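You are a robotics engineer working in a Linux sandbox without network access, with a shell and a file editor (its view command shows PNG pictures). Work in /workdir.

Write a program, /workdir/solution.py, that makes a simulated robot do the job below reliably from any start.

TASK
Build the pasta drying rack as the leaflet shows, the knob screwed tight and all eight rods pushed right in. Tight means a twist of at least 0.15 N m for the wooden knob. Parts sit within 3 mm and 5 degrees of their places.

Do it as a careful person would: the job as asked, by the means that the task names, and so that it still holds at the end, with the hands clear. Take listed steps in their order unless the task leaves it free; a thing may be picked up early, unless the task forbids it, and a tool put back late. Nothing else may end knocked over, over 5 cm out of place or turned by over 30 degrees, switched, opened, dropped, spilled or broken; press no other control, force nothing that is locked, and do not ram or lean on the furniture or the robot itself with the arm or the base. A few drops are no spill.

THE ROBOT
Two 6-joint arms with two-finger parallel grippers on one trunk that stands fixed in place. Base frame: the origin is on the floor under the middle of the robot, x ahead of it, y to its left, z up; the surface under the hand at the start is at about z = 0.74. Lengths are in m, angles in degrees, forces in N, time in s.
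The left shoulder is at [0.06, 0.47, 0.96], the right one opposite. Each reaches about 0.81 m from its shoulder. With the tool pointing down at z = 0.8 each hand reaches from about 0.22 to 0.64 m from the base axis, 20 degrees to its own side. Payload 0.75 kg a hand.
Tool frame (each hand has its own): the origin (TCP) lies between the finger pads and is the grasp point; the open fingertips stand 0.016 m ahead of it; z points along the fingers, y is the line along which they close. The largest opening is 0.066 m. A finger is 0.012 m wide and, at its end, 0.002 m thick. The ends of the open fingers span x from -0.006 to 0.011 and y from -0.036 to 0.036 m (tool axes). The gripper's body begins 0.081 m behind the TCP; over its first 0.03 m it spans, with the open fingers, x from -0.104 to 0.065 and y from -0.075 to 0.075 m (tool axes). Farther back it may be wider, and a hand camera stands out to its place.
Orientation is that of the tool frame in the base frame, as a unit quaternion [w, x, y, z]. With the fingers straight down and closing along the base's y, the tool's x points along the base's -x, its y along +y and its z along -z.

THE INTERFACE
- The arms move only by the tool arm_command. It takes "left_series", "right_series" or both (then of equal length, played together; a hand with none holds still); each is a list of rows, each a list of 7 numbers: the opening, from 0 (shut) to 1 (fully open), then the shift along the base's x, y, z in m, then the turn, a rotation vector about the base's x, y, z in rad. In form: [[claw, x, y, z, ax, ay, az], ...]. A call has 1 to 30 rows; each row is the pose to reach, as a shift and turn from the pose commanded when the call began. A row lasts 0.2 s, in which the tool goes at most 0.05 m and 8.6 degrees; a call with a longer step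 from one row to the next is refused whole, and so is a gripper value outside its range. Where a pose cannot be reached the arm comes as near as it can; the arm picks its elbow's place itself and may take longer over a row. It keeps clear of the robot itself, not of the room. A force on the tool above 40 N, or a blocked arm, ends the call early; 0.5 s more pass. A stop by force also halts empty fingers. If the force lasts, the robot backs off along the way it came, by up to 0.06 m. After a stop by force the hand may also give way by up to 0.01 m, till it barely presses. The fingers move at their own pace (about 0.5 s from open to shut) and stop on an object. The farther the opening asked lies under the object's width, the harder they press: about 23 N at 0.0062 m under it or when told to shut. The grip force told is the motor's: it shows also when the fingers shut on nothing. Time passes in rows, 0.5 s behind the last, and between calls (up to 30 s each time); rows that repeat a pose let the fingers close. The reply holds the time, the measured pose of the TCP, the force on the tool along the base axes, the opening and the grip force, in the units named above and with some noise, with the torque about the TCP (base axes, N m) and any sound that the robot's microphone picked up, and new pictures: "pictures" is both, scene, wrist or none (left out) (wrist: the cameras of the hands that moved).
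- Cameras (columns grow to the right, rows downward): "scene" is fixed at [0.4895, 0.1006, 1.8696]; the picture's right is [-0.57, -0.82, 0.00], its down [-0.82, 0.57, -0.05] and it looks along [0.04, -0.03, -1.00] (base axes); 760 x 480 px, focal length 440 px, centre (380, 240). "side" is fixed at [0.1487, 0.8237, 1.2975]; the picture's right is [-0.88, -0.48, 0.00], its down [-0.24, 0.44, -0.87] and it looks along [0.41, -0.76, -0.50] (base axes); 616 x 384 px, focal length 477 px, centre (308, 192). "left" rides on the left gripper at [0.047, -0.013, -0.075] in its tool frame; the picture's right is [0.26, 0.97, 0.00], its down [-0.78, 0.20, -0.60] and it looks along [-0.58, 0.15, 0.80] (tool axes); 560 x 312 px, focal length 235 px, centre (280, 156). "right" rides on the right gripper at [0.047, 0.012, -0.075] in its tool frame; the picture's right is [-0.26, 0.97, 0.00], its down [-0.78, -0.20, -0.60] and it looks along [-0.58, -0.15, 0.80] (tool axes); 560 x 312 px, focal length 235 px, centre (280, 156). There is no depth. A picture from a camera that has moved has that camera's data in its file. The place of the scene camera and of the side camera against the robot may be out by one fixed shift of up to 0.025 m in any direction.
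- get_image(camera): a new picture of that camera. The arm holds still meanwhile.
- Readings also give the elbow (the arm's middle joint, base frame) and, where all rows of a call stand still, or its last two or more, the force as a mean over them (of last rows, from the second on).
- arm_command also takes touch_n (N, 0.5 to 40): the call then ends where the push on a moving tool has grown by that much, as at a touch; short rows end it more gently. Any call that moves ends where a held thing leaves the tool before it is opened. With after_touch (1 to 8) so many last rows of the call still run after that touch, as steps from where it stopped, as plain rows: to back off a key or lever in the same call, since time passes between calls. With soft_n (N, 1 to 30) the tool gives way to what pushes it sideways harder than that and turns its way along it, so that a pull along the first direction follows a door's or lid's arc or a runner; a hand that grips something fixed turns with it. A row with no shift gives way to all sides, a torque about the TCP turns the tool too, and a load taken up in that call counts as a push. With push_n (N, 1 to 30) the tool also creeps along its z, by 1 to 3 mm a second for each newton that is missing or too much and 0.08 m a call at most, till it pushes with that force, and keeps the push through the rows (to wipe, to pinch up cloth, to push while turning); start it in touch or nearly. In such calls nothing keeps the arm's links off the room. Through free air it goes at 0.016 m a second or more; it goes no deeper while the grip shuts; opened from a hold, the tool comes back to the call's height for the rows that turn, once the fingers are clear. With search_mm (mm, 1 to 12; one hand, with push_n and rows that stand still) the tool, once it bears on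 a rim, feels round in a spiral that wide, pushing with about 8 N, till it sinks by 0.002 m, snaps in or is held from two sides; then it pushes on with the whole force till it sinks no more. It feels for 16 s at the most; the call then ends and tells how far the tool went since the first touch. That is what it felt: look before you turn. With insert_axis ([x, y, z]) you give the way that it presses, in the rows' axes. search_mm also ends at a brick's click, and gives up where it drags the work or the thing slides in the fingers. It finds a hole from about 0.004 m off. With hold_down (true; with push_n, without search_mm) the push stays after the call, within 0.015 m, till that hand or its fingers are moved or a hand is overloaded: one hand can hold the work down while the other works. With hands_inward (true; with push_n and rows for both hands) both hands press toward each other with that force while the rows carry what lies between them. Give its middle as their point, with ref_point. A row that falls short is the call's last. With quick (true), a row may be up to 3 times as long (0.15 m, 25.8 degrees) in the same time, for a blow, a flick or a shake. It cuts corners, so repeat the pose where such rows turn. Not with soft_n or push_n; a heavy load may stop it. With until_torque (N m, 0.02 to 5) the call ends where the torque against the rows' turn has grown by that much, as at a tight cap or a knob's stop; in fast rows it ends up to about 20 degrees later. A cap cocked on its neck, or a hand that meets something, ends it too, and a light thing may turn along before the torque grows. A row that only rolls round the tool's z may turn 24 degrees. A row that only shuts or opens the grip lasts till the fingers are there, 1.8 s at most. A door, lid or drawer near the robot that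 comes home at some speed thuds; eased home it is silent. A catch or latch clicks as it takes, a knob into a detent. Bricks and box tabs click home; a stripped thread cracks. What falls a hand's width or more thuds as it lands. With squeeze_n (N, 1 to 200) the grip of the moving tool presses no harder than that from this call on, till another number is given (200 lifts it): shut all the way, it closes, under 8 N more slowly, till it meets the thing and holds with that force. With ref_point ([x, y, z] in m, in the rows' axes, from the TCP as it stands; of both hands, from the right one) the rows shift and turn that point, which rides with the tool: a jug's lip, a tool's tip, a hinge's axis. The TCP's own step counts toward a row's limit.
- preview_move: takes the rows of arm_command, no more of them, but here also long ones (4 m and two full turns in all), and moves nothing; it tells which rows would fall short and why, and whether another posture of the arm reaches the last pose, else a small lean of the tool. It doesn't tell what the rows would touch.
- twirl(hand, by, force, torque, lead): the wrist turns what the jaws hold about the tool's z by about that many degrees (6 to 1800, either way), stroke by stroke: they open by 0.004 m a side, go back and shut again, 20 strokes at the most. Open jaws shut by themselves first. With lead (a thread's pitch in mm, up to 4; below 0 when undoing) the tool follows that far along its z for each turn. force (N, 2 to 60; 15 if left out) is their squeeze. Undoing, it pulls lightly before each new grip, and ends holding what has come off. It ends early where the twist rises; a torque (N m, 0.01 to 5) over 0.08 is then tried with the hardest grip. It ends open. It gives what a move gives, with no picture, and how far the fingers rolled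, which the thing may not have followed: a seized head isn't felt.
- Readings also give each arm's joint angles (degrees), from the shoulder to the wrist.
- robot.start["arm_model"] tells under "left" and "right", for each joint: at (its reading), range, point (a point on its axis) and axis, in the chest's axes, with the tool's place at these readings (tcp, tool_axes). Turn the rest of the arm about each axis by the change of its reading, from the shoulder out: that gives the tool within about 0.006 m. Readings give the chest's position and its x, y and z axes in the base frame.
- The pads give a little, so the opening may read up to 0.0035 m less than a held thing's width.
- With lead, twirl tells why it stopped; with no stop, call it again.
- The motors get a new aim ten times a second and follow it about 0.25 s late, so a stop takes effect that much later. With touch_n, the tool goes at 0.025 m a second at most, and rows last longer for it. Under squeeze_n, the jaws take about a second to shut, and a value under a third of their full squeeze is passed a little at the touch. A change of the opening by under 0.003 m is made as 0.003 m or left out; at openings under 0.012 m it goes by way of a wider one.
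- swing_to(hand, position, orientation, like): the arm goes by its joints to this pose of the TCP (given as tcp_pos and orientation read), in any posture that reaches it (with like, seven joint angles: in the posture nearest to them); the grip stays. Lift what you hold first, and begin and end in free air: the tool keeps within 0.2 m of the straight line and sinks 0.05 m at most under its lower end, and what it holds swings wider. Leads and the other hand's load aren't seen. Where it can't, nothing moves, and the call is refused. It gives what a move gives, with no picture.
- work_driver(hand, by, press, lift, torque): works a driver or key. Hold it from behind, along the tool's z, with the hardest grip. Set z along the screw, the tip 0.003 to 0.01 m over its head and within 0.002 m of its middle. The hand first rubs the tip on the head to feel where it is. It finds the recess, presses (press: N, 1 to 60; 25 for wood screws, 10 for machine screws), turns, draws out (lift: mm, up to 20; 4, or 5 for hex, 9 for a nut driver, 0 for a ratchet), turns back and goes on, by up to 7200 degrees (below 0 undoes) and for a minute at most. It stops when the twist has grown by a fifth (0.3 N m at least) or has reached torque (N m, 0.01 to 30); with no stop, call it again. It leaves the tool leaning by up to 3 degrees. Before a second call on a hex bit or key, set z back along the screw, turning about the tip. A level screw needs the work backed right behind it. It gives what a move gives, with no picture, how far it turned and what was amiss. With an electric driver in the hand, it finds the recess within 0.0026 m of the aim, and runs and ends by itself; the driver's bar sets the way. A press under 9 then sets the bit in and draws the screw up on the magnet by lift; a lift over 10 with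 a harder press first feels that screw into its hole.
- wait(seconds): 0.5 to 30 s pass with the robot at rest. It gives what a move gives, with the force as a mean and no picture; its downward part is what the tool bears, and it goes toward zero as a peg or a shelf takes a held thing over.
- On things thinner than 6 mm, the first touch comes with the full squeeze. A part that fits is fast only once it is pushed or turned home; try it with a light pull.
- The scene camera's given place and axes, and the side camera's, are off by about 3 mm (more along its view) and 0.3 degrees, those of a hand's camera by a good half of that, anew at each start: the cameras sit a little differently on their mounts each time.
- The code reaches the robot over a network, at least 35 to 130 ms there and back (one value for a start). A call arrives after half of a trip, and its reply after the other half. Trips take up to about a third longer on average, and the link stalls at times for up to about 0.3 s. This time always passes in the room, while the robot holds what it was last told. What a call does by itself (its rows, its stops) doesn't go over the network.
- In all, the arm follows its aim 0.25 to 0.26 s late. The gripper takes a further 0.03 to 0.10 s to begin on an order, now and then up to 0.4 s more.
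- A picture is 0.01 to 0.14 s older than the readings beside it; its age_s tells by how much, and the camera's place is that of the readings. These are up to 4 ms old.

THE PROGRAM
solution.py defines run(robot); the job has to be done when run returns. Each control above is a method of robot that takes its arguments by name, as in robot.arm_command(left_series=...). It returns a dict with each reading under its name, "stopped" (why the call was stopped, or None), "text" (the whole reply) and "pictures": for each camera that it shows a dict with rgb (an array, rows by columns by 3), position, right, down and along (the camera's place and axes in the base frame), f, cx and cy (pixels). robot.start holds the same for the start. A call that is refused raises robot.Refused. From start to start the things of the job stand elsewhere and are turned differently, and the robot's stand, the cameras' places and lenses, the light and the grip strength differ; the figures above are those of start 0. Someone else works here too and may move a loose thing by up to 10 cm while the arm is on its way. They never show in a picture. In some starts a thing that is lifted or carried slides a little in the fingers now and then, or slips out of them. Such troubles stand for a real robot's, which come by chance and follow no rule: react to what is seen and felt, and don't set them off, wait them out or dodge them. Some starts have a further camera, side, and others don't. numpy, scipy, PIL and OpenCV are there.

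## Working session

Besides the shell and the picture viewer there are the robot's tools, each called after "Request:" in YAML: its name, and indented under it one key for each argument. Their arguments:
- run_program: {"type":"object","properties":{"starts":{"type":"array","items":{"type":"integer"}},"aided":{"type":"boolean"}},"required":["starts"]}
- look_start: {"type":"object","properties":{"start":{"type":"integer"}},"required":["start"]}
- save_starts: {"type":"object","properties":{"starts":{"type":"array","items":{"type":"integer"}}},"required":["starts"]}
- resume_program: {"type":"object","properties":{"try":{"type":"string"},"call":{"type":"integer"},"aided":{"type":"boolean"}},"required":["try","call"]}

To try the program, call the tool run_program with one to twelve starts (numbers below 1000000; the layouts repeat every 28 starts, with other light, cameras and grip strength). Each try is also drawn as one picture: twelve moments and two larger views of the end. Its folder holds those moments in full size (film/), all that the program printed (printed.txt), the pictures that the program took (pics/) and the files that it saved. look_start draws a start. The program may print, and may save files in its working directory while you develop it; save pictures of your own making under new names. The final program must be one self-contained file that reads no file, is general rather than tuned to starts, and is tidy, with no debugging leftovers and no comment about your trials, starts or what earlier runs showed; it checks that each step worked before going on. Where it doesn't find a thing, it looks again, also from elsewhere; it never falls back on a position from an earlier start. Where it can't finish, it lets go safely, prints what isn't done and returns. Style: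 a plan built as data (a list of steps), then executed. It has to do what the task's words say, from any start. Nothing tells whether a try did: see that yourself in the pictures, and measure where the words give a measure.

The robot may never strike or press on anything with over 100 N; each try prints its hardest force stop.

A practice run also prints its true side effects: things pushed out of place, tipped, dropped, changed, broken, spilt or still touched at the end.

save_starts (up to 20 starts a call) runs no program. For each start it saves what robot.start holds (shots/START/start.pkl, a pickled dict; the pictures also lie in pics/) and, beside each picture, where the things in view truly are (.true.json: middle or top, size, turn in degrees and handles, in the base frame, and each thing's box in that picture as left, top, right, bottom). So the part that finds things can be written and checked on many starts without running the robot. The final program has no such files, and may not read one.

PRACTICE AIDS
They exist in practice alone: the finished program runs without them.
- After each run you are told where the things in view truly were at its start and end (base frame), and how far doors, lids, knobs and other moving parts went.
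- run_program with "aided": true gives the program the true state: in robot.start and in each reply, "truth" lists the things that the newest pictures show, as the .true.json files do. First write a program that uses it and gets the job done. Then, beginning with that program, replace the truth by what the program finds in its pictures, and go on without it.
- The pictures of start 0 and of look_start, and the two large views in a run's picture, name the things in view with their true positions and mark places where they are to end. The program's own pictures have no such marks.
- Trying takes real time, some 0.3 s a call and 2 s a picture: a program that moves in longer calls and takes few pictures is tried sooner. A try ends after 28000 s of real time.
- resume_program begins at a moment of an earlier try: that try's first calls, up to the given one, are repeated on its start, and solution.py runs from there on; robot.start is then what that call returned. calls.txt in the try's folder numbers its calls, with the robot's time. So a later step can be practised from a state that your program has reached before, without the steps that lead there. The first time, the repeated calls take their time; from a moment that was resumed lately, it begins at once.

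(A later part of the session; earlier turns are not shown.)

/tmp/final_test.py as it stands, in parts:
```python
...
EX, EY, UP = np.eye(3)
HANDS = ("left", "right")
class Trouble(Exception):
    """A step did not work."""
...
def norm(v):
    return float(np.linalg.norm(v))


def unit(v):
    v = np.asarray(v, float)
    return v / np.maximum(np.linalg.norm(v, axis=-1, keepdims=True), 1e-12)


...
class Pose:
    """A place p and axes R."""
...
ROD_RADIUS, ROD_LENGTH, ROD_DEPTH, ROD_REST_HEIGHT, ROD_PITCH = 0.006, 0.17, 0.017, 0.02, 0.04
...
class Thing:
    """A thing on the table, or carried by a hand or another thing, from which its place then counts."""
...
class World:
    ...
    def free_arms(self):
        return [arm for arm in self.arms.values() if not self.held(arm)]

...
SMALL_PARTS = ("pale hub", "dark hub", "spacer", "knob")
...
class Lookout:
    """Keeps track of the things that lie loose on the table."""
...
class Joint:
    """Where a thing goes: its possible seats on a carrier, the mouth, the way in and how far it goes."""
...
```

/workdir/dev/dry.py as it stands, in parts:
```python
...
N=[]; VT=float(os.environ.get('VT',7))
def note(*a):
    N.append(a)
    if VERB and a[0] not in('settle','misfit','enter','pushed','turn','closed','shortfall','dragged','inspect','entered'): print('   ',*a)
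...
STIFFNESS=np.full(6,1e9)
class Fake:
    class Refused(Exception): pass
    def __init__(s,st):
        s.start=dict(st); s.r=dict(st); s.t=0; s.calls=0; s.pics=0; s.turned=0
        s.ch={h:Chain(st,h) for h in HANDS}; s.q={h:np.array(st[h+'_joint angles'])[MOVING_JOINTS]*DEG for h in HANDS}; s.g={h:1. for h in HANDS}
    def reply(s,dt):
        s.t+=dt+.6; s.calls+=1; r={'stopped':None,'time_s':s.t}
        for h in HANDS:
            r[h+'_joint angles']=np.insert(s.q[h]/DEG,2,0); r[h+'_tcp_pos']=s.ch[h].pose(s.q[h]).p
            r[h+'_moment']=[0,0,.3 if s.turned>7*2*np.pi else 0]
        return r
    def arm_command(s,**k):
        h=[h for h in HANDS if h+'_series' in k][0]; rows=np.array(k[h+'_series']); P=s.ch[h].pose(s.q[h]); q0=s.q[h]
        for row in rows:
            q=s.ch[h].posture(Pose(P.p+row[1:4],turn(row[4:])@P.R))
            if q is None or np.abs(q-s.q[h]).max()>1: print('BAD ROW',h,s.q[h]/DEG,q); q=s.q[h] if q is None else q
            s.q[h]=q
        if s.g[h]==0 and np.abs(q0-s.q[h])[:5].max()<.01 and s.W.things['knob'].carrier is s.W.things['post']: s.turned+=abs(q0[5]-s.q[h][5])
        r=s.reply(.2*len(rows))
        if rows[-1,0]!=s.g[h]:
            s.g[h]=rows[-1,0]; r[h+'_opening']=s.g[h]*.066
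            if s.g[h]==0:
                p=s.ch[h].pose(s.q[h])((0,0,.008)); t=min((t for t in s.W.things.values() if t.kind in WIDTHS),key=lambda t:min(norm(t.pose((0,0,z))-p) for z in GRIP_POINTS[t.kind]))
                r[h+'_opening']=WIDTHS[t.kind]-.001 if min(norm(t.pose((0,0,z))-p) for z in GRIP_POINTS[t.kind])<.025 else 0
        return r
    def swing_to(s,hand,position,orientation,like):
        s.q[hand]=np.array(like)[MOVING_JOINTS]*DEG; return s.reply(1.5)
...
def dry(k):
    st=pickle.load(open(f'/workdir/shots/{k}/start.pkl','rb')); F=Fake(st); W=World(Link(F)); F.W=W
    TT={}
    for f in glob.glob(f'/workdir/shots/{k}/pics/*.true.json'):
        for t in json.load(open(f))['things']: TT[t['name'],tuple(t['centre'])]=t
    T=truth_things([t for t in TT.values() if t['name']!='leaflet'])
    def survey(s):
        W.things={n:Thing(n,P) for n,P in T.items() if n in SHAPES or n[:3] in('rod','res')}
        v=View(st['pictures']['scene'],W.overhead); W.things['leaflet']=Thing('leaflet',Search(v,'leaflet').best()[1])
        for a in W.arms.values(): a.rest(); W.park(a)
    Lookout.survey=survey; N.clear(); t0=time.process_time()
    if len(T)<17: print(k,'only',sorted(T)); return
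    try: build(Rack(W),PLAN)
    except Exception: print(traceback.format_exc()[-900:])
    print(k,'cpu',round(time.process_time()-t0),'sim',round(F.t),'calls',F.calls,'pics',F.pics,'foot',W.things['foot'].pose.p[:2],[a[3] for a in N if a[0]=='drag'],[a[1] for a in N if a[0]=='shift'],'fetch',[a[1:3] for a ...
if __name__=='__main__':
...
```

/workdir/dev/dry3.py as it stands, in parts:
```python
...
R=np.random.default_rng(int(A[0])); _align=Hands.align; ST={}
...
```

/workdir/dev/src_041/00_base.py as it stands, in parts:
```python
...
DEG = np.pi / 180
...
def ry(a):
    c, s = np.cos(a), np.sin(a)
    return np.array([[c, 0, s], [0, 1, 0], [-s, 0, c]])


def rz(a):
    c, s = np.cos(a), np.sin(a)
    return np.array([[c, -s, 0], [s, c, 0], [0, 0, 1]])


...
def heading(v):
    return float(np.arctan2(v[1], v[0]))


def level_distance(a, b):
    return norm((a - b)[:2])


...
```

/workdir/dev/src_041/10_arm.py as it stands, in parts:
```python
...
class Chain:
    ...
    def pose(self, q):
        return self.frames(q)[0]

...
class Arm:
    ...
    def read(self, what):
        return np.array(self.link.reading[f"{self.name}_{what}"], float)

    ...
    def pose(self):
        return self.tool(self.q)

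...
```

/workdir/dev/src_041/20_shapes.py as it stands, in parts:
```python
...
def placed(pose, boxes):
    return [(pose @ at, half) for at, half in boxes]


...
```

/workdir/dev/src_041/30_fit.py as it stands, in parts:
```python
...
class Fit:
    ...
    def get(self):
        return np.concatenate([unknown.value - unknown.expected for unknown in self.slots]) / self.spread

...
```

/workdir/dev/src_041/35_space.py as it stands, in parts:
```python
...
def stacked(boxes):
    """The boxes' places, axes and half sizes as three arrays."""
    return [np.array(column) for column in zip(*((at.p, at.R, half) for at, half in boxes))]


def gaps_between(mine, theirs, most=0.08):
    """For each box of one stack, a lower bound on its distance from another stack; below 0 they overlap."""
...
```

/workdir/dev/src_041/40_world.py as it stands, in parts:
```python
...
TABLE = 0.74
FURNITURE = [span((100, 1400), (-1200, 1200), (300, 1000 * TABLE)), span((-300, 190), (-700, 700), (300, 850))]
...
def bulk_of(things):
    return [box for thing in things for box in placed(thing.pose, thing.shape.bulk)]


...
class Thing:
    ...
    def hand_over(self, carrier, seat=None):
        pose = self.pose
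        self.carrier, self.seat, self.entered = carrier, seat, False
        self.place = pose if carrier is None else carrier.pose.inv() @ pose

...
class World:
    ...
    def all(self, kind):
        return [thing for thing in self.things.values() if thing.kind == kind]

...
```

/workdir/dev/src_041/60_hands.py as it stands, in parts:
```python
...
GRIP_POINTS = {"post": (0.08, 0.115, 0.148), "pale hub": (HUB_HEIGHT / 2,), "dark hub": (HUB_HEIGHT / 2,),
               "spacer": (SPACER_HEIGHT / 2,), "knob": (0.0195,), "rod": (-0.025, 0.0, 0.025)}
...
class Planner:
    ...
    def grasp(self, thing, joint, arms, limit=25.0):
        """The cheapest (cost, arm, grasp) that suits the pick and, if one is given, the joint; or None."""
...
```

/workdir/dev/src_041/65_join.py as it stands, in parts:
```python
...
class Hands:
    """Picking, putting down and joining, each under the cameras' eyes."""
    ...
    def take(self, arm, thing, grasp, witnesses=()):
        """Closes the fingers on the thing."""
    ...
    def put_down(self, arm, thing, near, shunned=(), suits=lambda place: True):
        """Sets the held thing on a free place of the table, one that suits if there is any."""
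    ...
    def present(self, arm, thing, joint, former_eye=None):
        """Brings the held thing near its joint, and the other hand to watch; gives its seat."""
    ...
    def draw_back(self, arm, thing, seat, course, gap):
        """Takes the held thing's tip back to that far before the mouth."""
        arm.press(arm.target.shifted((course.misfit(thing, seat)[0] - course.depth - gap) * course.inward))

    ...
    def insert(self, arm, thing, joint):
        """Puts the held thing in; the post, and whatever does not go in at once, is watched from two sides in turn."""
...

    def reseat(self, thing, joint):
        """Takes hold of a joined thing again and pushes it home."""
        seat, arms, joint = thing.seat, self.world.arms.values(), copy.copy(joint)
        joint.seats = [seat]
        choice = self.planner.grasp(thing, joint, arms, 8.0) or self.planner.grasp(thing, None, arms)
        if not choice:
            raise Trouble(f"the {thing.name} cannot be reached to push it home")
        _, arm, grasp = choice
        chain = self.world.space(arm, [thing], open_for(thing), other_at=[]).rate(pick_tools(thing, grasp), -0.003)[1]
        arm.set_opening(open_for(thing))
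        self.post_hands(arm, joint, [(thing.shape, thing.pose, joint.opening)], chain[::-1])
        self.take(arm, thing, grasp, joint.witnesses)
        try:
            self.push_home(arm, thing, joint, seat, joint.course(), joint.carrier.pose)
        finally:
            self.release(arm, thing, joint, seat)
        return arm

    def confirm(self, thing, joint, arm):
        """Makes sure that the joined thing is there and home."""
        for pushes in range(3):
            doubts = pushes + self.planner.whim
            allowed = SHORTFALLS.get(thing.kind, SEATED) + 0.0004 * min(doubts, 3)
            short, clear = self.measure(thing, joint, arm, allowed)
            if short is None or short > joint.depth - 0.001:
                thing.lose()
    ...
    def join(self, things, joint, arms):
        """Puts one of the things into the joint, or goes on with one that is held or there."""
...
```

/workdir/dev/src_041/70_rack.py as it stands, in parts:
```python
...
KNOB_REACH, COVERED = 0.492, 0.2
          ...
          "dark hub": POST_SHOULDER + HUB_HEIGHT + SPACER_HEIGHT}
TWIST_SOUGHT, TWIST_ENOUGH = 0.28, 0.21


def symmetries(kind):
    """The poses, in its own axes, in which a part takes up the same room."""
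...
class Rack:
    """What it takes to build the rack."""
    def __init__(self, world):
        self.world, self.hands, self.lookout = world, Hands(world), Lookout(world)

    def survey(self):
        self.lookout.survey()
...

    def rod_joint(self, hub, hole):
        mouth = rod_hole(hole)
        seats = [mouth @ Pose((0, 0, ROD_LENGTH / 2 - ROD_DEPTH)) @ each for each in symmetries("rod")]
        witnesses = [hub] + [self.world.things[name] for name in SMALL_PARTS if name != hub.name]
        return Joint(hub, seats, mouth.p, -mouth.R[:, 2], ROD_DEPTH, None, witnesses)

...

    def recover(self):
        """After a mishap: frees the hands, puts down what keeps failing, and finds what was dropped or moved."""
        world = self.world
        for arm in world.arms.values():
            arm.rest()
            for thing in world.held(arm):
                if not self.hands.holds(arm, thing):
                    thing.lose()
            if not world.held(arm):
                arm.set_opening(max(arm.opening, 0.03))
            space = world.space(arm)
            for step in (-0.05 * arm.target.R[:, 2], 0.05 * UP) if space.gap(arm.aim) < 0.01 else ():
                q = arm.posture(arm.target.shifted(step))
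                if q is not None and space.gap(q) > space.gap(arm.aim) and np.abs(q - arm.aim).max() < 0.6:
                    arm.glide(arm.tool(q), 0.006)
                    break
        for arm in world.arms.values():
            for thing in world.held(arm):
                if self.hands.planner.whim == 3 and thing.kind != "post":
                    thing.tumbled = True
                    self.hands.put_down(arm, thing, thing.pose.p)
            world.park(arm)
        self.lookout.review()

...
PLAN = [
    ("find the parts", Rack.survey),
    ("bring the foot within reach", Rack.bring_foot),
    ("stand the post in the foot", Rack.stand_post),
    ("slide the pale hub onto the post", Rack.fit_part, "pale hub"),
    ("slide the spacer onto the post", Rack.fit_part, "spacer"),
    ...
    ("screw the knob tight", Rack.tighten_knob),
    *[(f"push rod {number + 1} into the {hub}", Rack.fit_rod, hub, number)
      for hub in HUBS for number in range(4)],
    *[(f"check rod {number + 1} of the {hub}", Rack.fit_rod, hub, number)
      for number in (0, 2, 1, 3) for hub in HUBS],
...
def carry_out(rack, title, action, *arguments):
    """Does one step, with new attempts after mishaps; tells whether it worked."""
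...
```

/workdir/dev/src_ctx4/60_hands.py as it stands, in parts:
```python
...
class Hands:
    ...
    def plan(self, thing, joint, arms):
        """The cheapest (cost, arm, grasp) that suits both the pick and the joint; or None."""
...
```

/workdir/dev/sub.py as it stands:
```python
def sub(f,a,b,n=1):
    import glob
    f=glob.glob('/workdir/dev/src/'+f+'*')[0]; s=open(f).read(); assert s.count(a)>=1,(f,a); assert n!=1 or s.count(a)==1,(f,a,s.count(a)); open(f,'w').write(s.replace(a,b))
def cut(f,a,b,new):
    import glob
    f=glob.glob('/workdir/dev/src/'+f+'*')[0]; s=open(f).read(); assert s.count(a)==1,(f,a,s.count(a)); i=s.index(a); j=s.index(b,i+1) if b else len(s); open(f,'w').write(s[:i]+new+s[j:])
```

```bash
cd /workdir; cat > /tmp/d13.py <<'E'
import sys
ks=eval(sys.argv[1]); sys.argv=sys.argv[:1]+['0','0']
exec(open('/workdir/dev/dry.py').read().split("if __name__")[0])
_fr=Rack.fit_rod
def fr(s,name,number):
    w=s.world; hub=w.things[name]
    out=[]
    for r in w.all('rod'):
        if r.seat is None:
            g=s.hands.planner.grasp(r,None,w.arms.values())
            out.append((r.name[4:],round(level_distance(r.pose.p,hub.pose.p),2),g and round(g[0],1)))
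    if out: print(name,number,out)
    if name=='pale hub' and number==0 and out: print('hub',hub.pose.p,hub.pose.yaw/DEG,[(r.name,r.pose.p[:2].round(2).tolist(),round(heading(r.pose.R[:,2])/DEG)) for r in w.all('rod')])
    _fr(s,name,number)
for i,st in enumerate(PLAN):
    if st[1] is _fr: PLAN[i]=(st[0],fr,*st[2:])
ATTEMPTS=2
for k in ks: dry(k)
E
OMP_NUM_THREADS=1 python3 /tmp/d13.py "[13]" 2>&1 | sed 's/np.float64//g' | cut -c1-330 & OMP_NUM_THREADS=1 python3 /tmp/d13.py "[8]" 2>&1 | sed 's/np.float64//g' | cut -c1-330 > /tmp/d8.txt; wait; cat /tmp/d8.txt; diff dev/src_040/70_rack.py dev/src/70_rack.py
```

```text
The knob is down, with a twist of 0.30 N m as read at the wrist.
pale hub 0 [('1', 0.35, (0.0)), ('2', 0.32, (0.0)), ('3', 0.29, (0.0)), ('4', 0.26, (0.0)), ('5', 0.14, (0.2)), ('6', 0.18, (0.0)), ('7', 0.22, (0.0)), ('8', 0.26, (0.0))]
hub [0.32 0.11 0.93] 11.999999999999988 [('rod 1', [0.42, 0.44], -163), ('rod 2', [0.43, 0.4], -163), ('rod 3', [0.44, 0.37], -163), ('rod 4', [0.45, 0.33], -163), ('rod 5', [0.43, 0.01], -153), ('rod 6', [0.45, -0.03], -153), ('rod 7', [0.47, -0.06], -153), ('rod 8', [0.48, -0.1], -153)]
pale hub 1 [('1', 0.35, (0.0)), ('2', 0.32, (0.0)), ('3', 0.29, (0.0)), ('5', 0.14, (0.2)), ('6', 0.18, (0.0)), ('7', 0.22, (0.0)), ('8', 0.26, (0.0))]
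pale hub 2 [('1', 0.35, (0.0)), ('2', 0.32, (0.0)), ('3', 0.29, (0.0)), ('6', 0.18, None), ('7', 0.22, (0.3)), ('8', 0.26, (0.0))]
pale hub 3 [('1', 0.35, (0.0)), ('2', 0.32, (0.0)), ('6', 0.18, None), ('7', 0.22, (0.3)), ('8', 0.26, (0.0))]
Mishap in the step 'push rod 4 into the pale hub': the rod 6 is out of reach.
pale hub 3 [('1', 0.35, (0.1)), ('2', 0.32, (0.0)), ('6', 0.18, None), ('7', 0.22, (0.7)), ('8', 0.26, (0.3))]
dark hub 0 [('1', 0.35, (0.0)), ('2', 0.32, (0.0)), ('6', 0.18, None), ('8', 0.26, (0.0))]
dark hub 1 [('1', 0.35, (0.0)), ('6', 0.18, None), ('8', 0.26, (0.0))]
dark hub 2 [('1', 0.35, (0.0)), ('6', 0.18, None)]
dark hub 3 [('6', 0.18, None)]
Mishap in the step 'push rod 4 into the dark hub': list index out of range.
dark hub 3 [('6', 0.18, None)]
Mishap in the step 'push rod 4 into the dark hub': list index out of range.
Not done: push rod 4 into the dark hub; check rod 1 of the pale hub; check rod 1 of the dark hub; check rod 3 of the pale hub; check rod 3 of the dark hub; check rod 2 of the pale hub; check rod 2 of the dark hub; check rod 4 of the pale hub; check rod 4 of the dark hub.
13 cpu 29 sim 989 calls 394 pics 205 foot [0.32 0.11] [[]] ['pale hub', 'knob', 'rod 6'] fetch [] vant  {'the rod 6 is out of reach', 'list index out of range'}
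The knob is down, with a twist of 0.30 N m as read at the wrist.
pale hub 0 [('1', 0.41, (0.0)), ('2', 0.37, (0.0)), ('3', 0.34, (0.0)), ('4', 0.3, (0.0)), ('5', 0.2, (0.0)), ('6', 0.24, (0.0)), ('7', 0.28, (0.0)), ('8', 0.32, (0.0))]
hub [0.32 0.07 0.93] -15.999999999999996 [('rod 1', [0.48, 0.44], -177), ('rod 2', [0.49, 0.4], -177), ('rod 3', [0.49, 0.36], -177), ('rod 4', [0.49, 0.32], -177), ('rod 5', [0.38, -0.12], -168), ('rod 6', [0.39, -0.16], -168), ('rod 7', [0.39, -0.2], -168), ('rod 8', [0.4, -0.24], -168)]
pale hub 1 [('1', 0.41, (0.0)), ('2', 0.37, (0.0)), ('3', 0.34, (0.0)), ('5', 0.2, (0.0)), ('6', 0.24, (0.0)), ('7', 0.28, (0.0)), ('8', 0.32, (0.0))]
pale hub 2 [('1', 0.41, (0.0)), ('2', 0.37, (0.0)), ('3', 0.34, (0.0)), ('6', 0.24, (0.0)), ('7', 0.28, (0.0)), ('8', 0.32, (0.0))]
pale hub 3 [('1', 0.41, (0.0)), ('2', 0.37, (0.0)), ('6', 0.24, (0.0)), ('7', 0.28, (0.0)), ('8', 0.32, (0.0))]
dark hub 0 [('1', 0.41, (0.0)), ('2', 0.37, (0.0)), ('7', 0.28, (0.0)), ('8', 0.32, (0.0))]
dark hub 1 [('1', 0.41, (0.0)), ('7', 0.28, (0.0)), ('8', 0.32, (0.0))]
dark hub 2 [('1', 0.41, (0.0)), ('8', 0.32, (0.0))]
dark hub 3 [('8', 0.32, (0.0))]
The rack is built.
8 cpu 26 sim 918 calls 369 pics 235 foot [0.32 0.07] [[]] [] fetch [] vant (9.3,[.3,.0,.0],50,-12,231,1.4,False) set()
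5c5
< KNOB_REACH = 0.492
---
> KNOB_REACH, COVERED = 0.492, 0.2
194,197c194,203
<         spare.sort(key=lambda rod: (world.nearest_arm(rod.pose.p) is not arm, norm(rod.pose.p - hub.pose.p)))
<         held = [rod for rod in spare if rod.arm]
<         underfoot = [rod for rod in spare if rod.tumbled and level_distance(rod.pose.p, hub.pose.p) < 0.2]
<         self.hands.join(self.rods_in(hub, hole) or held or underfoot or spare, self.rod_joint(hub, hole), [arm])
---
> 
>         def urgency(rod):
>             """Rods that the fitted ones would soon cover come first, then those on the hand's side."""
>             away, leftward = level_distance(rod.pose.p, hub.pose.p), rod.pose.p[1] > hub.pose.p[1]
>             return not rod.arm, not (rod.tumbled and away < COVERED), leftward != (arm.name == "left"), away
> 
>         spare.sort(key=urgency)
>         if spare and urgency(spare[0])[-1] < COVERED and self.hands.planner.whim < 2:
>             spare = spare[:1]
>         self.hands.join(self.rods_in(hub, hole) or spare, self.rod_joint(hub, hole), [arm])
```

```bash
cd /workdir/dev; cat sub.py; PYTHONPATH=. python3 - <<'E'
from sub import *
sub('70','KNOB_REACH, COVERED = 0.492, 0.2','KNOB_REACH = 0.492')
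sub('70','''TWIST_SOUGHT, TWIST_ENOUGH = 0.28, 0.21
''','''TWIST_SOUGHT, TWIST_ENOUGH = 0.28, 0.21
HOLES = [(hub, number) for hub in HUBS for number in range(4)]
''')
sub('70','''        self.world, self.hands, self.lookout = world, Hands(world), Lookout(world)
''','''        self.world, self.hands, self.lookout = world, Hands(world), Lookout(world)
        self.emptied = []
''')
s=open('src/70_rack.py').read()
a=s.index('    def rod_joint(self'); b=s.index('    def recover(self')
s=s[:a]+'''    def hole(self, name, number):
        """The joint of one of the hub's holes, its hand and the rod in it; those to the left are the left hand's."""
        world, hub, rank = self.world, self.world.things[name], (0, 3, 1, 2)[number]
        if hub.order is None:
            hub.order = sorted(map(rod_hole, range(4)), key=lambda mouth: -(hub.pose @ mouth).p[1])
        mouth = hub.order[rank]
        seats = [mouth @ Pose((0, 0, ROD_LENGTH / 2 - ROD_DEPTH)) @ each for each in symmetries("rod")]
        witnesses = [hub] + [world.things[other] for other in SMALL_PARTS if other != name]
        rods = [rod for rod in world.all("rod") if rod.carrier is hub and unit(rod.seat.p[:2]) @ mouth.R[:2, 2] > 0.9]
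        joint = Joint(hub, seats, mouth.p, -mouth.R[:, 2], ROD_DEPTH, None, witnesses)
        return joint, world.arms[HANDS[rank // 2]], rods

    def spare_rods(self):
        return [rod for rod in self.world.all("rod") if rod.seat is None and not rod.missing]

    def can_pick(self, rod, filled=(), emptied=()):
        """Whether a hand could pick the rod up if these holes were filled and those emptied."""
        world, things = self.world, self.world.things
        joints, gone = [self.hole(*each)[0] for each in filled], [self.hole(*each)[2][0] for each in emptied]
        world.things = {name: thing for name, thing in things.items() if thing not in gone}
        world.things.update({joint: Thing("rod", joint.carrier.pose @ joint.seats[0]) for joint in joints})
        try:
            return self.hands.planner.grasp(rod, None, world.arms.values(), 12.0) is not None
        finally:
            world.things = things

    def rods_for(self, hole):
        """The rods to choose from: the near ones on the hand's side first, or one that would soon be covered."""
        (joint, arm, _), spare = self.hole(*hole), self.spare_rods()
        centre = joint.carrier.pose.p
        spare.sort(key=lambda rod: ((rod.pose.p[1] > centre[1]) != (arm.name == "left"), norm(rod.pose.p - centre)))
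        if any(rod.arm for rod in spare) or self.hands.planner.whim > 1:
            return spare
        coming = [hole] + [other for other in HOLES if other != hole and not self.hole(*other)[2]]
        lasting = {rod: next((count for count in range(len(coming), 0, -1) if self.can_pick(rod, coming[:count])), 0)
                   for rod in spare if self.can_pick(rod)}
        queue = sorted(lasting, key=lasting.get)
        note("lasting", {rod.name: count for rod, count in lasting.items()})
        return queue[:1] if any(lasting[rod] <= index for index, rod in enumerate(queue)) else spare

    def uncover(self, rod):
        """Takes out the fewest fitted rods that keep the hands from a fallen one."""
        filled = [hole for hole in reversed(HOLES) if self.hole(*hole)[2]]
        if self.can_pick(rod) or not self.can_pick(rod, emptied=filled):
            return
        choices = (holes for count in range(1, len(filled) + 1) for holes in itertools.combinations(filled, count))
        for hole in next((holes for holes in choices if self.can_pick(rod, emptied=holes)), ()):
            joint, _, rods = self.hole(*hole)
            note("uncover", rod.name, hole)
            self.emptied.insert(0, hole)
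            self.hands.take_out(rods[0], joint)

    def fill(self, hole):
        joint, arm, rods = self.hole(*hole)
        self.hands.join(rods or self.rods_for(hole), joint, [arm])

    def fit_rod(self, name, number):
        """Fills a hole, or checks a filled one; holes that had to be emptied are filled again first."""
        if len(self.world.free_arms()) == len(HANDS):
            for rod in self.spare_rods():
                self.uncover(rod)
        while self.emptied:
            self.fill(self.emptied[0])
            self.emptied.pop(0)
        self.fill((name, number))

'''+s[b:]
s=s.replace('''    *[(f"push rod {number + 1} into the {hub}", Rack.fit_rod, hub, number)
      for hub in HUBS for number in range(4)],
''','''    *[(f"push rod {number + 1} into the {hub}", Rack.fit_rod, hub, number) for hub, number in HOLES],
''')
open('src/70_rack.py','w').write(s)
sub('65','''    def reseat(self, thing, joint):
        """Takes hold of a joined thing again and pushes it home."""
        seat, arms, joint = thing.seat, self.world.arms.values(), copy.copy(joint)
        joint.seats = [seat]
        choice = self.planner.grasp(thing, joint, arms, 8.0) or self.planner.grasp(thing, None, arms)
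        if not choice:
            raise Trouble(f"the {thing.name} cannot be reached to push it home")
''','''    def regrip(self, thing, joint):
        """Takes hold of a joined thing again; gives the arm."""
        arms, joint = self.world.arms.values(), copy.copy(joint)
        joint.seats = [thing.seat]
        choice = self.planner.grasp(thing, joint, arms, 8.0) or self.planner.grasp(thing, None, arms)
        if not choice:
            raise Trouble(f"the {thing.name} cannot be reached in its place")
''')
sub('65','''        self.take(arm, thing, grasp, joint.witnesses)
        try:
''','''        self.take(arm, thing, grasp, joint.witnesses)
        return arm

    def take_out(self, rod, joint):
        """Draws a rod out of its hub and lays it down."""
        seat, arm = rod.seat, self.regrip(rod, joint)
        self.draw_back(arm, rod, seat, joint, 0.024)
        self.put_down(arm, rod, rod.pose(-np.sign(rod.pose.R[:, 2] @ joint.inward) * 0.2 * UP))

    def reseat(self, thing, joint):
        """Pushes a joined thing home; gives the arm that did it."""
        seat, arm = thing.seat, self.regrip(thing, joint)
        try:
''')
E
cd ..; sed -i 's/self.put_down(arm, rod, rod.pose(-np.sign(rod.pose.R\[:, 2\] @ joint.inward) \* 0.2 \* UP))/self.put_down(arm, rod, joint.opening - 0.3 * joint.inward)/' dev/src/65_join.py; python3 dev/final.py /tmp/final_test.py; grep -n "rod_joint\|rods_in\|\.order" dev/*.py dev/src/*.py | cut -c1-120; (OMP_NUM_THREADS=1 python3 dev/dry.py 13 14 v 2>&1 | grep -E "lasting|fetch rod|TROUBLE|^13|uncover" | cut -c1-170) & (OMP_NUM_THREADS=1 python3 dev/dry.py 6 7 v 2>&1 | grep -E "lasting|fetch rod|TROUBLE|^6|uncover" | cut -c1-170 > /tmp/d6.txt); wait; cat /tmp/d6.txt; cat dev/dry3.py | head -40
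```

```text
def sub(f,a,b,n=1):
    import glob
    f=glob.glob('/workdir/dev/src/'+f+'*')[0]; s=open(f).read(); assert s.count(a)>=1,(f,a); assert n!=1 or s.count(a)==1,(f,a,s.count(a)); open(f,'w').write(s.replace(a,b))
def cut(f,a,b,new):
    import glob
    f=glob.glob('/workdir/dev/src/'+f+'*')[0]; s=open(f).read(); assert s.count(a)==1,(f,a,s.count(a)); i=s.index(a); j=s.index(b,i+1) if b else len(s); open(f,'w').write(s[:i]+new+s[j:])
unused top []
unused review {'places'}
unused put_down {'place'}
unused shift {'place'}
unused attrs set()
2651 lines; over 120: 0 over 130: 0
dev/common.py:50:def rod_joint(hub, i, depth=.018):
dev/e16.py:12:    hub = T['pale hub']; i = max(range(4), key=lambda i: (hub.pose @ rod_hole(i)).R[0, 2]); J = rod_joint(
dev/e17.py:3:    hub = T['pale hub']; i = max(range(4), key=lambda i: (hub.pose @ rod_hole(i)).R[0, 2]); J = rod_joint(h
dev/e_3.py:62:sub('40_','''self.missing, self.tumbled, self.order = False, False, None''','''self.missing, self.tumbled,
dev/src/40_world.py:39:        self.missing, self.tumbled, self.entered, self.order = False, False, False, None
dev/src/70_rack.py:181:        if hub.order is None:
dev/src/70_rack.py:182:            hub.order = sorted(map(rod_hole, range(4)), key=lambda mouth: -(hub.pose @ mouth).p[1
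dev/src/70_rack.py:183:        mouth = hub.order[rank]
    lasting {'rod 4': 8, 'rod 3': 8, 'rod 2': 8, 'rod 1': 8, 'rod 5': 1, 'rod 6': 1, 'rod 7': 8, 'rod 8': 8}
    fetch rod 5 6.1 right [ 0.    8.35 27.74] 20
    lasting {'rod 6': 0, 'rod 7': 7, 'rod 8': 7, 'rod 4': 7, 'rod 3': 7, 'rod 2': 7, 'rod 1': 7}
    fetch rod 6 0.0 right [  0.     8.35 -22.26] 20
    lasting {'rod 4': 6, 'rod 3': 6, 'rod 2': 6, 'rod 1': 6, 'rod 7': 6, 'rod 8': 6}
    fetch rod 4 0.1 left [-0.    8.35 22.26] 20
    lasting {'rod 7': 5, 'rod 8': 5, 'rod 3': 5, 'rod 2': 5, 'rod 1': 5}
    fetch rod 7 0.5 right [  0.     8.24 -23.61] 10
    lasting {'rod 3': 4, 'rod 2': 4, 'rod 1': 4, 'rod 8': 4}
    fetch rod 3 0.1 left [  0.     8.24 -23.61] 10
    lasting {'rod 8': 3, 'rod 2': 3, 'rod 1': 3}
    fetch rod 8 0.0 right [  0.     8.35 -22.26] 20
    lasting {'rod 2': 2, 'rod 1': 2}
    fetch rod 2 0.1 left [  0.     8.24 -23.61] 10
    lasting {'rod 1': 1}
    fetch rod 1 1.9 left [  0.     8.35 -27.74] 20
13 cpu 46 sim 1133 calls 435 pics 254 foot [0.32 0.11] [[]] ['pale hub', 'knob'] fetch [('rod 5', 6.1)] vant  set()
    lasting {'rod 4': 0, 'rod 3': 8, 'rod 2': 8, 'rod 1': 8, 'rod 5': 7, 'rod 6': 8, 'rod 7': 8, 'rod 8': 8}
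    fetch rod 4 0.0 left [  0.     8.35 -22.26] 20
    lasting {'rod 5': 6, 'rod 6': 7, 'rod 7': 7, 'rod 8': 7, 'rod 3': 7, 'rod 2': 7, 'rod 1': 7}
    fetch rod 5 0.0 right [ 0.    8.35 22.26] 20
    lasting {'rod 3': 6, 'rod 2': 6, 'rod 1': 6, 'rod 6': 6, 'rod 7': 6, 'rod 8': 6}
    fetch rod 1 8.1 left [ 0.    8.24 23.61] 10
    lasting {'rod 6': 5, 'rod 7': 5, 'rod 8': 5, 'rod 3': 5, 'rod 2': 5}
    fetch rod 6 0.4 right [ -0.     8.35 -27.74] 20
    lasting {'rod 3': 4, 'rod 2': 4, 'rod 7': 4, 'rod 8': 4}
    fetch rod 3 1.7 left [ -0.     8.35 -27.74] 20
    lasting {'rod 7': 3, 'rod 8': 3, 'rod 2': 3}
    fetch rod 7 0.3 right [  0.   8. -25.] 0
    lasting {'rod 2': 2, 'rod 8': 2}
    fetch rod 2 0.0 left [  0.     7.82 -29.  ] 30
    lasting {'rod 8': 1}
    fetch rod 8 0.1 right [ -0.     8.24 -23.61] 10
6 cpu 40 sim 966 calls 384 pics 248 foot [ 0.38 -0.11] [] ['dark hub'] fetch [('rod 1', 8.1)] vant (9.7,[.2,.0,.6],109,-14,212,.3,False) set()
# dry3.py a b : the foot is moved while the post is carried
import sys; A=sys.argv[1:]; sys.argv=sys.argv[:1]; __name__='x'
exec(open('/workdir/dev/dry.py').read())
R=np.random.default_rng(int(A[0])); _align=Hands.align; ST={}
def align(s,arm,thing,*a):
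    if thing.kind=='post' and not ST.get('done'):
        ST['done']=1; W=s.world; f=W.things['foot']; others=stacked(FURNITURE[1:]+bulk_of(o for o in W.things.values() if o is not f and not o.arm))
        for _ in range(200):
            P=Pose(f.pose.p+R.uniform(.05,.1)*rz(R.uniform(0,7))[:,0],rz(R.normal()*.2)@f.pose.R)
            d=min(level_distance(P.p,x.chain.shoulder) for x in W.arms.values())
            if gaps_between(stacked(placed(P,f.shape.bulk)),others).min()>.003 and (d>KNOB_REACH or R.random()<.3): break
        f.place=P; ST['info']=(P.p[:2].round(2),round(d,3),arm.name); N.clear(); raise Trouble('moved')
    return _align(s,arm,thing,*a)
Hands.align=align
def build(rack,plan):
    ST.clear()
    for title,*step in plan[:8]:
        tr=not carry_out(rack,"step",*step)
        if 'post in' in title or tr: print('  ',title[:14],ST.get('info'),[(a[1],a[3]) for a in N if a[0]=='drag'],[a[1] for a in N if a[0]=='put down'],set(str(a[1]) for a in N if a[0]=='TROUBLE')-{'moved'},'FAIL' if tr else 'ok',[(a[2],a[3][1],a[3][-1]) for a in N if a[0]=='vantage' and a[3]],flush=True)
        if tr: break
    N.clear()
ATTEMPTS=4
for k in range(int(A[0]),int(A[1])): dry(k)
```

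```bash
cd /workdir; cat > dev/dry4.py <<'E'
# dry4.py layouts trials : a rod falls near the rack during a random rod step
import sys; A=sys.argv[1:]; sys.argv=sys.argv[:1]; __name__='x'
exec(open('/workdir/dev/dry.py').read())
_insert=Hands.insert; ST={}; _print=print
def print(*a,**k):
    if 'flush' in k: _print(*a,**k)
def insert(s,arm,thing,joint):
    if thing.kind=='rod':
        ST['n']+=1
        if ST['n']==ST['at']:
            R=ST['R']; W=s.world; others=stacked(FURNITURE[1:]+bulk_of(o for o in W.things.values() if o is not thing and not o.arm))
            s.present(arm,thing,joint)
            for _ in range(500):
                c=(joint.opening-.09*joint.inward)*(1,1,0)+(TABLE+.006)*UP+R.normal(size=3)*(.05,.05,0)
                P=Pose(c,rz(heading(joint.inward)+R.normal()*.5)@ry(np.pi/2))
                if gaps_between(stacked(placed(P,thing.shape.bulk)),others).min()>.001: break
            thing.hand_over(None); thing.place=P; thing.tumbled=True; ST['info']=(c[:2].round(2).tolist(),round(heading(P.R[:,2])/DEG)); N.clear(); raise Trouble('fell')
    return _insert(s,arm,thing,joint)
Hands.insert=insert
def review(s):
    for t in s.world.things.values(): t.missing=False
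Lookout.review=review
def build(rack,plan):
    for step in plan[:8]: carry_out(rack,*step)
    for trial in range(int(A[1])):
        pid=os.fork()
        if pid: os.waitpid(pid,0); continue
        R=np.random.default_rng(1000*K+trial); ST.update(n=0,at=R.integers(2,9),R=R); ok=True; t0=time.process_time()
        for step in plan[8:]:
            if not carry_out(rack,*step): ok=step[0]; break
        n=sum(r.seat is not None for r in rack.world.all('rod'))
        print(K,trial,'at',ST['at'],ST.get('info'),ok,n,[a[2] for a in N if a[0]=='uncover'],[a[1] for a in N if a[0] in('shift',)],[a[2] for a in N if a[0]=='fetch' and a[2]>5],{str(a[1])+a[2][-300:] for a in N if a[0]=='TROUBLE'}-{'fell'},round(time.process_time()-t0),flush=True); os._exit(0)
    N.clear(); globals()['print']=lambda *a,**k:None
ATTEMPTS=5
for K in eval(A[0]):
    P0=print; dry(K); print=P0
E
(OMP_NUM_THREADS=1 timeout 550 python3 dev/dry4.py "[0,2,4]" 6 > /tmp/d4a.txt 2>&1) & (OMP_NUM_THREADS=1 timeout 550 python3 dev/dry4.py "[13,6,3]" 6 > /tmp/d4b.txt 2>&1); wait; cat /tmp/d4a.txt /tmp/d4b.txt | cut -c1-260
```

```text
0 0 at 7 ([0.45, 0.17], 174) True 8 [] [] [] set() 29
0 1 at 5 ([0.33, 0.2], -50) True 8 [] ['rod 2'] [8.9] set() 34
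0 2 at 7 ([0.49, 0.08], -158) True 8 [] ['rod 1'] [] set() 29
0 3 at 7 ([0.6, 0.11], -174) push rod 4 into the dark hub 6 [('dark hub', 2), ('dark hub', 2), ('dark hub', 2)] ['rod 1', 'rod 1', 'rod 1', 'rod 1', 'rod 1', 'rod 1'] [11.8] {'the rod 1 is out of reach', 'the fingers did not close on the rod 1'} 38
0 4 at 7 ([0.43, 0.18], 147) True 8 [] [] [] set() 30
0 5 at 6 ([0.28, -0.06], 137) True 8 [] [] [] set() 31
2 0 at 3 ([0.29, 0.18], 47) True 8 [] ['rod 3'] [7.6] set() 50
2 1 at 2 ([0.31, -0.1], 65) True 8 [] [] [7.6] set() 34
2 2 at 7 ([0.55, 0.14], -140) True 8 [] ['rod 1'] [] set() 31
2 3 at 7 ([0.54, 0.14], -132) True 8 [] ['rod 1'] [] set() 33
2 4 at 6 ([0.5, -0.0], 97) True 8 [] [] [] set() 33
2 5 at 4 ([0.54, 0.07], -155) True 8 [('pale hub', 1)] ['rod 6'] [8.9] set() 43
4 0 at 8 ([0.5, -0.13], 155) True 8 [] [] [] set() 35
4 1 at 8 ([0.53, -0.2], 115) True 8 [] [] [] set() 36
13 0 at 8 ([0.5, 0.07], 176) push rod 4 into the dark hub 7 [('dark hub', 1), ('pale hub', 1), ('dark hub', 0), ('pale hub', 2), ('dark hub', 2), ('pale hub', 1), ('pale hub', 1)] ['rod 1', 'rod 1', 'rod 1', 'rod 1'] [] {'the rod 1 is out of reach'} 78
13 1 at 6 ([0.28, -0.03], 38) True 8 [] [] [] set() 39
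13 2 at 7 ([0.27, 0.27], -97) True 8 [] [] [10.1] set() 37
13 3 at 7 ([0.31, 0.28], -23) True 8 [] ['rod 2'] [] set() 38
13 4 at 3 ([0.54, 0.23], 172) True 8 [] [] [] set() 37
13 5 at 4 ([0.28, -0.01], 18) True 8 [] [] [] set() 41
6 0 at 7 ([0.25, 0.08], -75) push rod 4 into the dark hub 7 [] ['rod 2', 'rod 2', 'rod 2', 'rod 2', 'rod 2'] [] {'the fingers did not close on the rod 2'} 45
6 1 at 8 ([0.54, -0.22], 173) True 8 [] [] [] set() 35
6 2 at 6 ([0.26, -0.2], 62) True 8 [] ['rod 7'] [] set() 41
6 3 at 4 ([0.27, -0.06], 71) push rod 4 into the dark hub 7 [] ['rod 6', 'rod 6', 'rod 6', 'rod 6', 'rod 6'] [] {'the fingers did not close on the rod 6'} 51
6 4 at 8 ([0.58, -0.19], 103) True 8 [] [] [] set() 37
6 5 at 3 ([0.56, -0.12], -136) True 8 [] [] [] set() 40
```

```bash
cd /workdir; python3 - <<'E'
s=open('dev/dry.py').read()
s=s.replace("for z in GRIP_POINTS[t.kind]","for z in GP[t.kind]").replace("class Fake:","GP={**GRIP_POINTS,'rod':np.arange(-.08,.081,.01)}\nclass Fake:")
open('dev/dry.py','w').write(s)
s=open('dev/dry4.py').read()
s=s.replace("for trial in range(int(A[1])):","for trial in eval(A[1]):").replace(",flush=True); os._exit(0)",",flush=True)\n        for a in N*(len(A)>2):\n            if a[0] in('uncover','shift','fetch','put down','TROUBLE','lasting'): print('    ',*a,flush=True)\n        os._exit(0)")
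open('dev/dry4.py','w').write(s)
E
(OMP_NUM_THREADS=1 timeout 550 python3 dev/dry4.py "[13]" "[0]" v > /tmp/d4a.txt 2>&1) & (OMP_NUM_THREADS=1 timeout 550 python3 dev/dry4.py "[6]" "[0,3]" > /tmp/d4b.txt 2>&1); wait; cat /tmp/d4a.txt /tmp/d4b.txt | cut -c1-200
```

```text
13 0 at 8 ([0.5, 0.07], 176) push rod 4 into the dark hub 7 [('dark hub', 1), ('pale hub', 1), ('dark hub', 0), ('pale hub', 2), ('dark hub', 2), ('pale hub', 1), ('pale hub', 1)] ['rod 1', 'rod 1', '
     TROUBLE fell 
     uncover rod 1 ('dark hub', 1)
     put down rod 8 [ 0.47 -0.06  0.76] 90 None
     uncover rod 1 ('pale hub', 1)
     put down rod 6 [0.43 0.01 0.76] 90 None
     lasting {'rod 6': 0, 'rod 8': 3}
     fetch rod 6 0.5 right [  4.17   7.23 -22.26] 20
     lasting {'rod 8': 2}
     fetch rod 8 1.1 right [ -4.12   7.13 -23.61] 10
     lasting {}
     shift rod 1
     TROUBLE the rod 1 is out of reach 
     uncover rod 1 ('dark hub', 0)
     put down rod 3 [0.42 0.44 0.76] 90 None
     uncover rod 1 ('pale hub', 2)
     put down rod 4 [0.43 0.41 0.76] 90 None
     fetch rod 4 0.8 left [  4.     6.93 -25.  ] 0
     fetch rod 3 1.2 left [  0.   8. -25.] 0
     shift rod 1
     TROUBLE the rod 1 is out of reach 
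     uncover rod 1 ('dark hub', 2)
     put down rod 2 [0.42 0.44 0.76] 90 None
     uncover rod 1 ('pale hub', 1)
     put down rod 6 [0.43 0.01 0.76] 90 None
     fetch rod 6 2.0 right [  6.68  -0.   -19.86] 40
     fetch rod 2 0.8 left [-6.93  4.   25.  ] 0
     shift rod 1
     TROUBLE the rod 1 is out of reach 
     uncover rod 1 ('pale hub', 1)
     put down rod 6 [0.43 0.01 0.76] 90 None
     lasting {'rod 6': 0}
     fetch rod 6 0.3 right [7.23 4.17 2.74] 20
     lasting {}
     shift rod 1
     TROUBLE the rod 1 is out of reach 
6 0 at 7 ([0.25, 0.08], -75) push rod 4 into the dark hub 7 [] ['rod 2', 'rod 2', 'rod 2', 'rod 2', 'rod 2', 'rod 2', 'rod 2', 'rod 2', 'rod 2', 'rod 2', 'rod 2', 'rod 2', 'rod 2', 'rod 2', 'rod 2'] [
6 3 at 4 ([0.27, -0.06], 71) push rod 4 into the dark hub 7 [] ['rod 6', 'rod 6', 'rod 6', 'rod 6', 'rod 6', 'rod 6', 'rod 6', 'rod 6', 'rod 6', 'rod 6', 'rod 6', 'rod 6', 'rod 6', 'rod 6', 'rod 6'] [
```

```bash
cd /workdir; cd dev; PYTHONPATH=. python3 - <<'E'
from sub import *
sub('65','''    def take_out(self, rod, joint):
        """Draws a rod out of its hub and lays it down."""
''','''    def take_out(self, rod, joint, suits):
        """Draws a rod out of its hub and lays it down."""
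''')
sub('65','self.put_down(arm, rod, joint.opening - 0.3 * joint.inward)','self.put_down(arm, rod, joint.opening - 0.3 * joint.inward, suits=suits)')
sub('70','self.hands.take_out(rods[0], joint)','self.hands.take_out(rods[0], joint, lambda place: level_distance(place.p, rod.pose.p) > ROD_LENGTH)')
E
cd ..; (OMP_NUM_THREADS=1 timeout 550 python3 dev/dry4.py "[13]" "[0]" v > /tmp/d4a.txt 2>&1) & (OMP_NUM_THREADS=1 timeout 550 python3 dev/dry4.py "[6]" "[0]" v > /tmp/d4b.txt 2>&1); wait; cat /tmp/d4a.txt | cut -c1-200; head -24 /tmp/d4b.txt | cut -c1-200
```

```text
13 0 at 8 ([0.5, 0.07], 176) True 8 [('dark hub', 1), ('pale hub', 1)] ['rod 1'] [] set() 53
     TROUBLE fell 
     uncover rod 1 ('dark hub', 1)
     put down rod 8 [ 0.48 -0.1   0.76] 90 None
     uncover rod 1 ('pale hub', 1)
     put down rod 6 [ 0.36 -0.19  0.75] 90 None
     lasting {'rod 1': 0, 'rod 8': 3, 'rod 6': 3}
     shift rod 1
     put down rod 1 [ 0.45 -0.03  0.76] 90 None
     fetch rod 1 0.9 right [-7.13  4.12  1.39] 10
     lasting {'rod 8': 2, 'rod 6': 2}
     fetch rod 8 0.5 right [  0.     8.35 -22.26] 20
     lasting {'rod 6': 1}
     fetch rod 6 0.4 right [ 8.75 15.16 25.  ] 0
6 0 at 7 ([0.25, 0.08], -75) push rod 4 into the dark hub 7 [] ['rod 2', 'rod 2', 'rod 2', 'rod 2', 'rod 2', 'rod 2', 'rod 2', 'rod 2', 'rod 2', 'rod 2', 'rod 2', 'rod 2', 'rod 2', 'rod 2', 'rod 2'] [
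     TROUBLE fell 
     lasting {'rod 2': 2, 'rod 8': 2}
     fetch rod 8 0.8 right [ -0.     8.24 -23.61] 10
     lasting {'rod 2': 1}
     shift rod 2
     put down rod 2 [0.34 0.19 0.76] 90 None
     shift rod 2
     put down rod 2 [0.34 0.19 0.76] 90 None
     shift rod 2
     put down rod 2 [0.34 0.19 0.76] 90 None
     TROUBLE the rod 2 cannot be held in a way that suits its place 
     lasting {'rod 2': 1}
     shift rod 2
     put down rod 2 [0.34 0.19 0.76] 90 None
     shift rod 2
     put down rod 2 [0.34 0.19 0.76] 90 None
     shift rod 2
     put down rod 2 [0.34 0.19 0.76] 90 None
     TROUBLE the rod 2 cannot be held in a way that suits its place 
     shift rod 2
     put down rod 2 [0.34 0.19 0.76] 90 None
     shift rod 2
     put down rod 2 [0.34 0.19 0.76] 90 None
```

```bash
cd /workdir; cd dev; PYTHONPATH=. python3 - <<'E'
from sub import *
cut('70','    def rods_for(self, hole):','    def uncover(self','''    def rods_for(self, hole):
        """The rods to choose from: one that would soon be covered, else a fallen one or any near the hand's side."""
        (joint, arm, _), spare = self.hole(*hole), self.spare_rods()
        centre = joint.carrier.pose.p
        own = [rod for rod in spare if (rod.pose.p[1] > centre[1]) == (arm.name == "left")]
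        spare.sort(key=lambda rod: (rod not in own, norm(rod.pose.p - centre)))
        if any(rod.arm for rod in spare) or self.hands.planner.whim > 1:
            return spare
        coming = [hole] + [other for other in HOLES if other != hole and not self.hole(*other)[2]]
        lasting = {rod: next((count for count in range(len(coming), 0, -1) if self.can_pick(rod, coming[:count])), 0)
                   for rod in spare if self.can_pick(rod)}
        queue = sorted(lasting, key=lasting.get)
        note("lasting", {rod.name: count for rod, count in lasting.items()})
        if any(lasting[rod] <= index for index, rod in enumerate(queue)):
            return queue[:1]
        return [rod for rod in queue if rod.tumbled and rod in own][:1] or spare

''')
E
cd ..; (OMP_NUM_THREADS=1 timeout 570 python3 dev/dry4.py "[6,8]" "[0,3,6,7,8,9]" > /tmp/d4a.txt 2>&1) & (OMP_NUM_THREADS=1 timeout 570 python3 dev/dry4.py "[3,20]" "range(6)" > /tmp/d4b.txt 2>&1); wait; cat /tmp/d4a.txt /tmp/d4b.txt | cut -c1-250
```

```text
6 0 at 7 ([0.25, 0.08], -75) True 8 [] ['rod 2'] [] set() 36
6 3 at 4 ([0.27, -0.06], 71) push rod 4 into the dark hub 7 [] ['rod 6', 'rod 2', 'rod 2', 'rod 2', 'rod 2', 'rod 2', 'rod 2', 'rod 2', 'rod 2', 'rod 2', 'rod 2', 'rod 2', 'rod 2', 'rod 2', 'rod 2', 'rod 2'] [] {'the rod 2 cannot be held in a way tha
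6 6 at 8 ([0.45, -0.22], 175) True 8 [('pale hub', 1)] ['rod 8'] [] set() 41
6 7 at 3 ([0.5, 0.01], 173) True 8 [] ['rod 1'] [8.6] set() 37
6 8 at 3 ([0.43, -0.0], -178) True 8 [('pale hub', 0)] [] [5.5, 9.4] set() 46
6 9 at 4 ([0.37, 0.01], 13) push rod 4 into the dark hub 7 [] ['rod 6', 'rod 2', 'rod 2', 'rod 2', 'rod 2', 'rod 2', 'rod 2', 'rod 2', 'rod 2', 'rod 2', 'rod 2', 'rod 2', 'rod 2', 'rod 2', 'rod 2', 'rod 2'] [] {'the rod 2 cannot be held in a way that
8 0 at 2 ([0.22, -0.06], 98) True 8 [] ['rod 5', 'rod 5', 'rod 5'] [] {'the rod 5 is out of reach'} 52
8 3 at 3 ([0.27, 0.23], -48) True 8 [] ['rod 3'] [] set() 32
8 6 at 7 ([0.44, 0.15], -101) True 8 [] [] [] set() 30
8 7 at 6 ([0.48, -0.01], 72) True 8 [] [] [] set() 28
8 8 at 8 ([0.2, -0.02], 91) push rod 4 into the dark hub 7 [] ['rod 8', 'rod 8', 'rod 8', 'rod 8'] [] {'the rod 8 is out of reach'} 30
8 9 at 7 ([0.5, 0.12], 146) True 8 [] [] [] set() 27
3 0 at 7 ([0.25, -0.17], -53) True 8 [] ['rod 1'] [] set() 31
3 1 at 4 ([0.25, -0.24], 75) True 8 [] ['rod 6'] [] set() 29
3 2 at 5 ([0.29, 0.05], -102) True 8 [] [] [] set() 27
3 3 at 8 ([0.6, -0.18], 158) True 8 [('dark hub', 2)] ['rod 8'] [] set() 30
3 4 at 4 ([0.36, -0.24], 45) True 8 [] [] [] set() 27
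3 5 at 6 ([0.37, -0.22], 65) True 8 [] [] [] set() 28
20 0 at 7 ([0.28, -0.01], -67) True 8 [] [] [7.9] set() 28
20 1 at 6 ([0.23, -0.08], 103) True 8 [] ['rod 7'] [] set() 29
20 2 at 5 ([0.34, 0.23], -37) True 8 [] [] [] set() 29
20 3 at 5 ([0.26, 0.17], -122) True 8 [] [] [] set() 29
20 4 at 4 ([0.21, -0.04], 86) push rod 4 into the dark hub 7 [] ['rod 6', 'rod 6', 'rod 6', 'rod 6', 'rod 6'] [] {'the rod 6 is out of reach'} 41
20 5 at 3 ([0.47, 0.2], -154) True 8 [] [] [] set() 30
```

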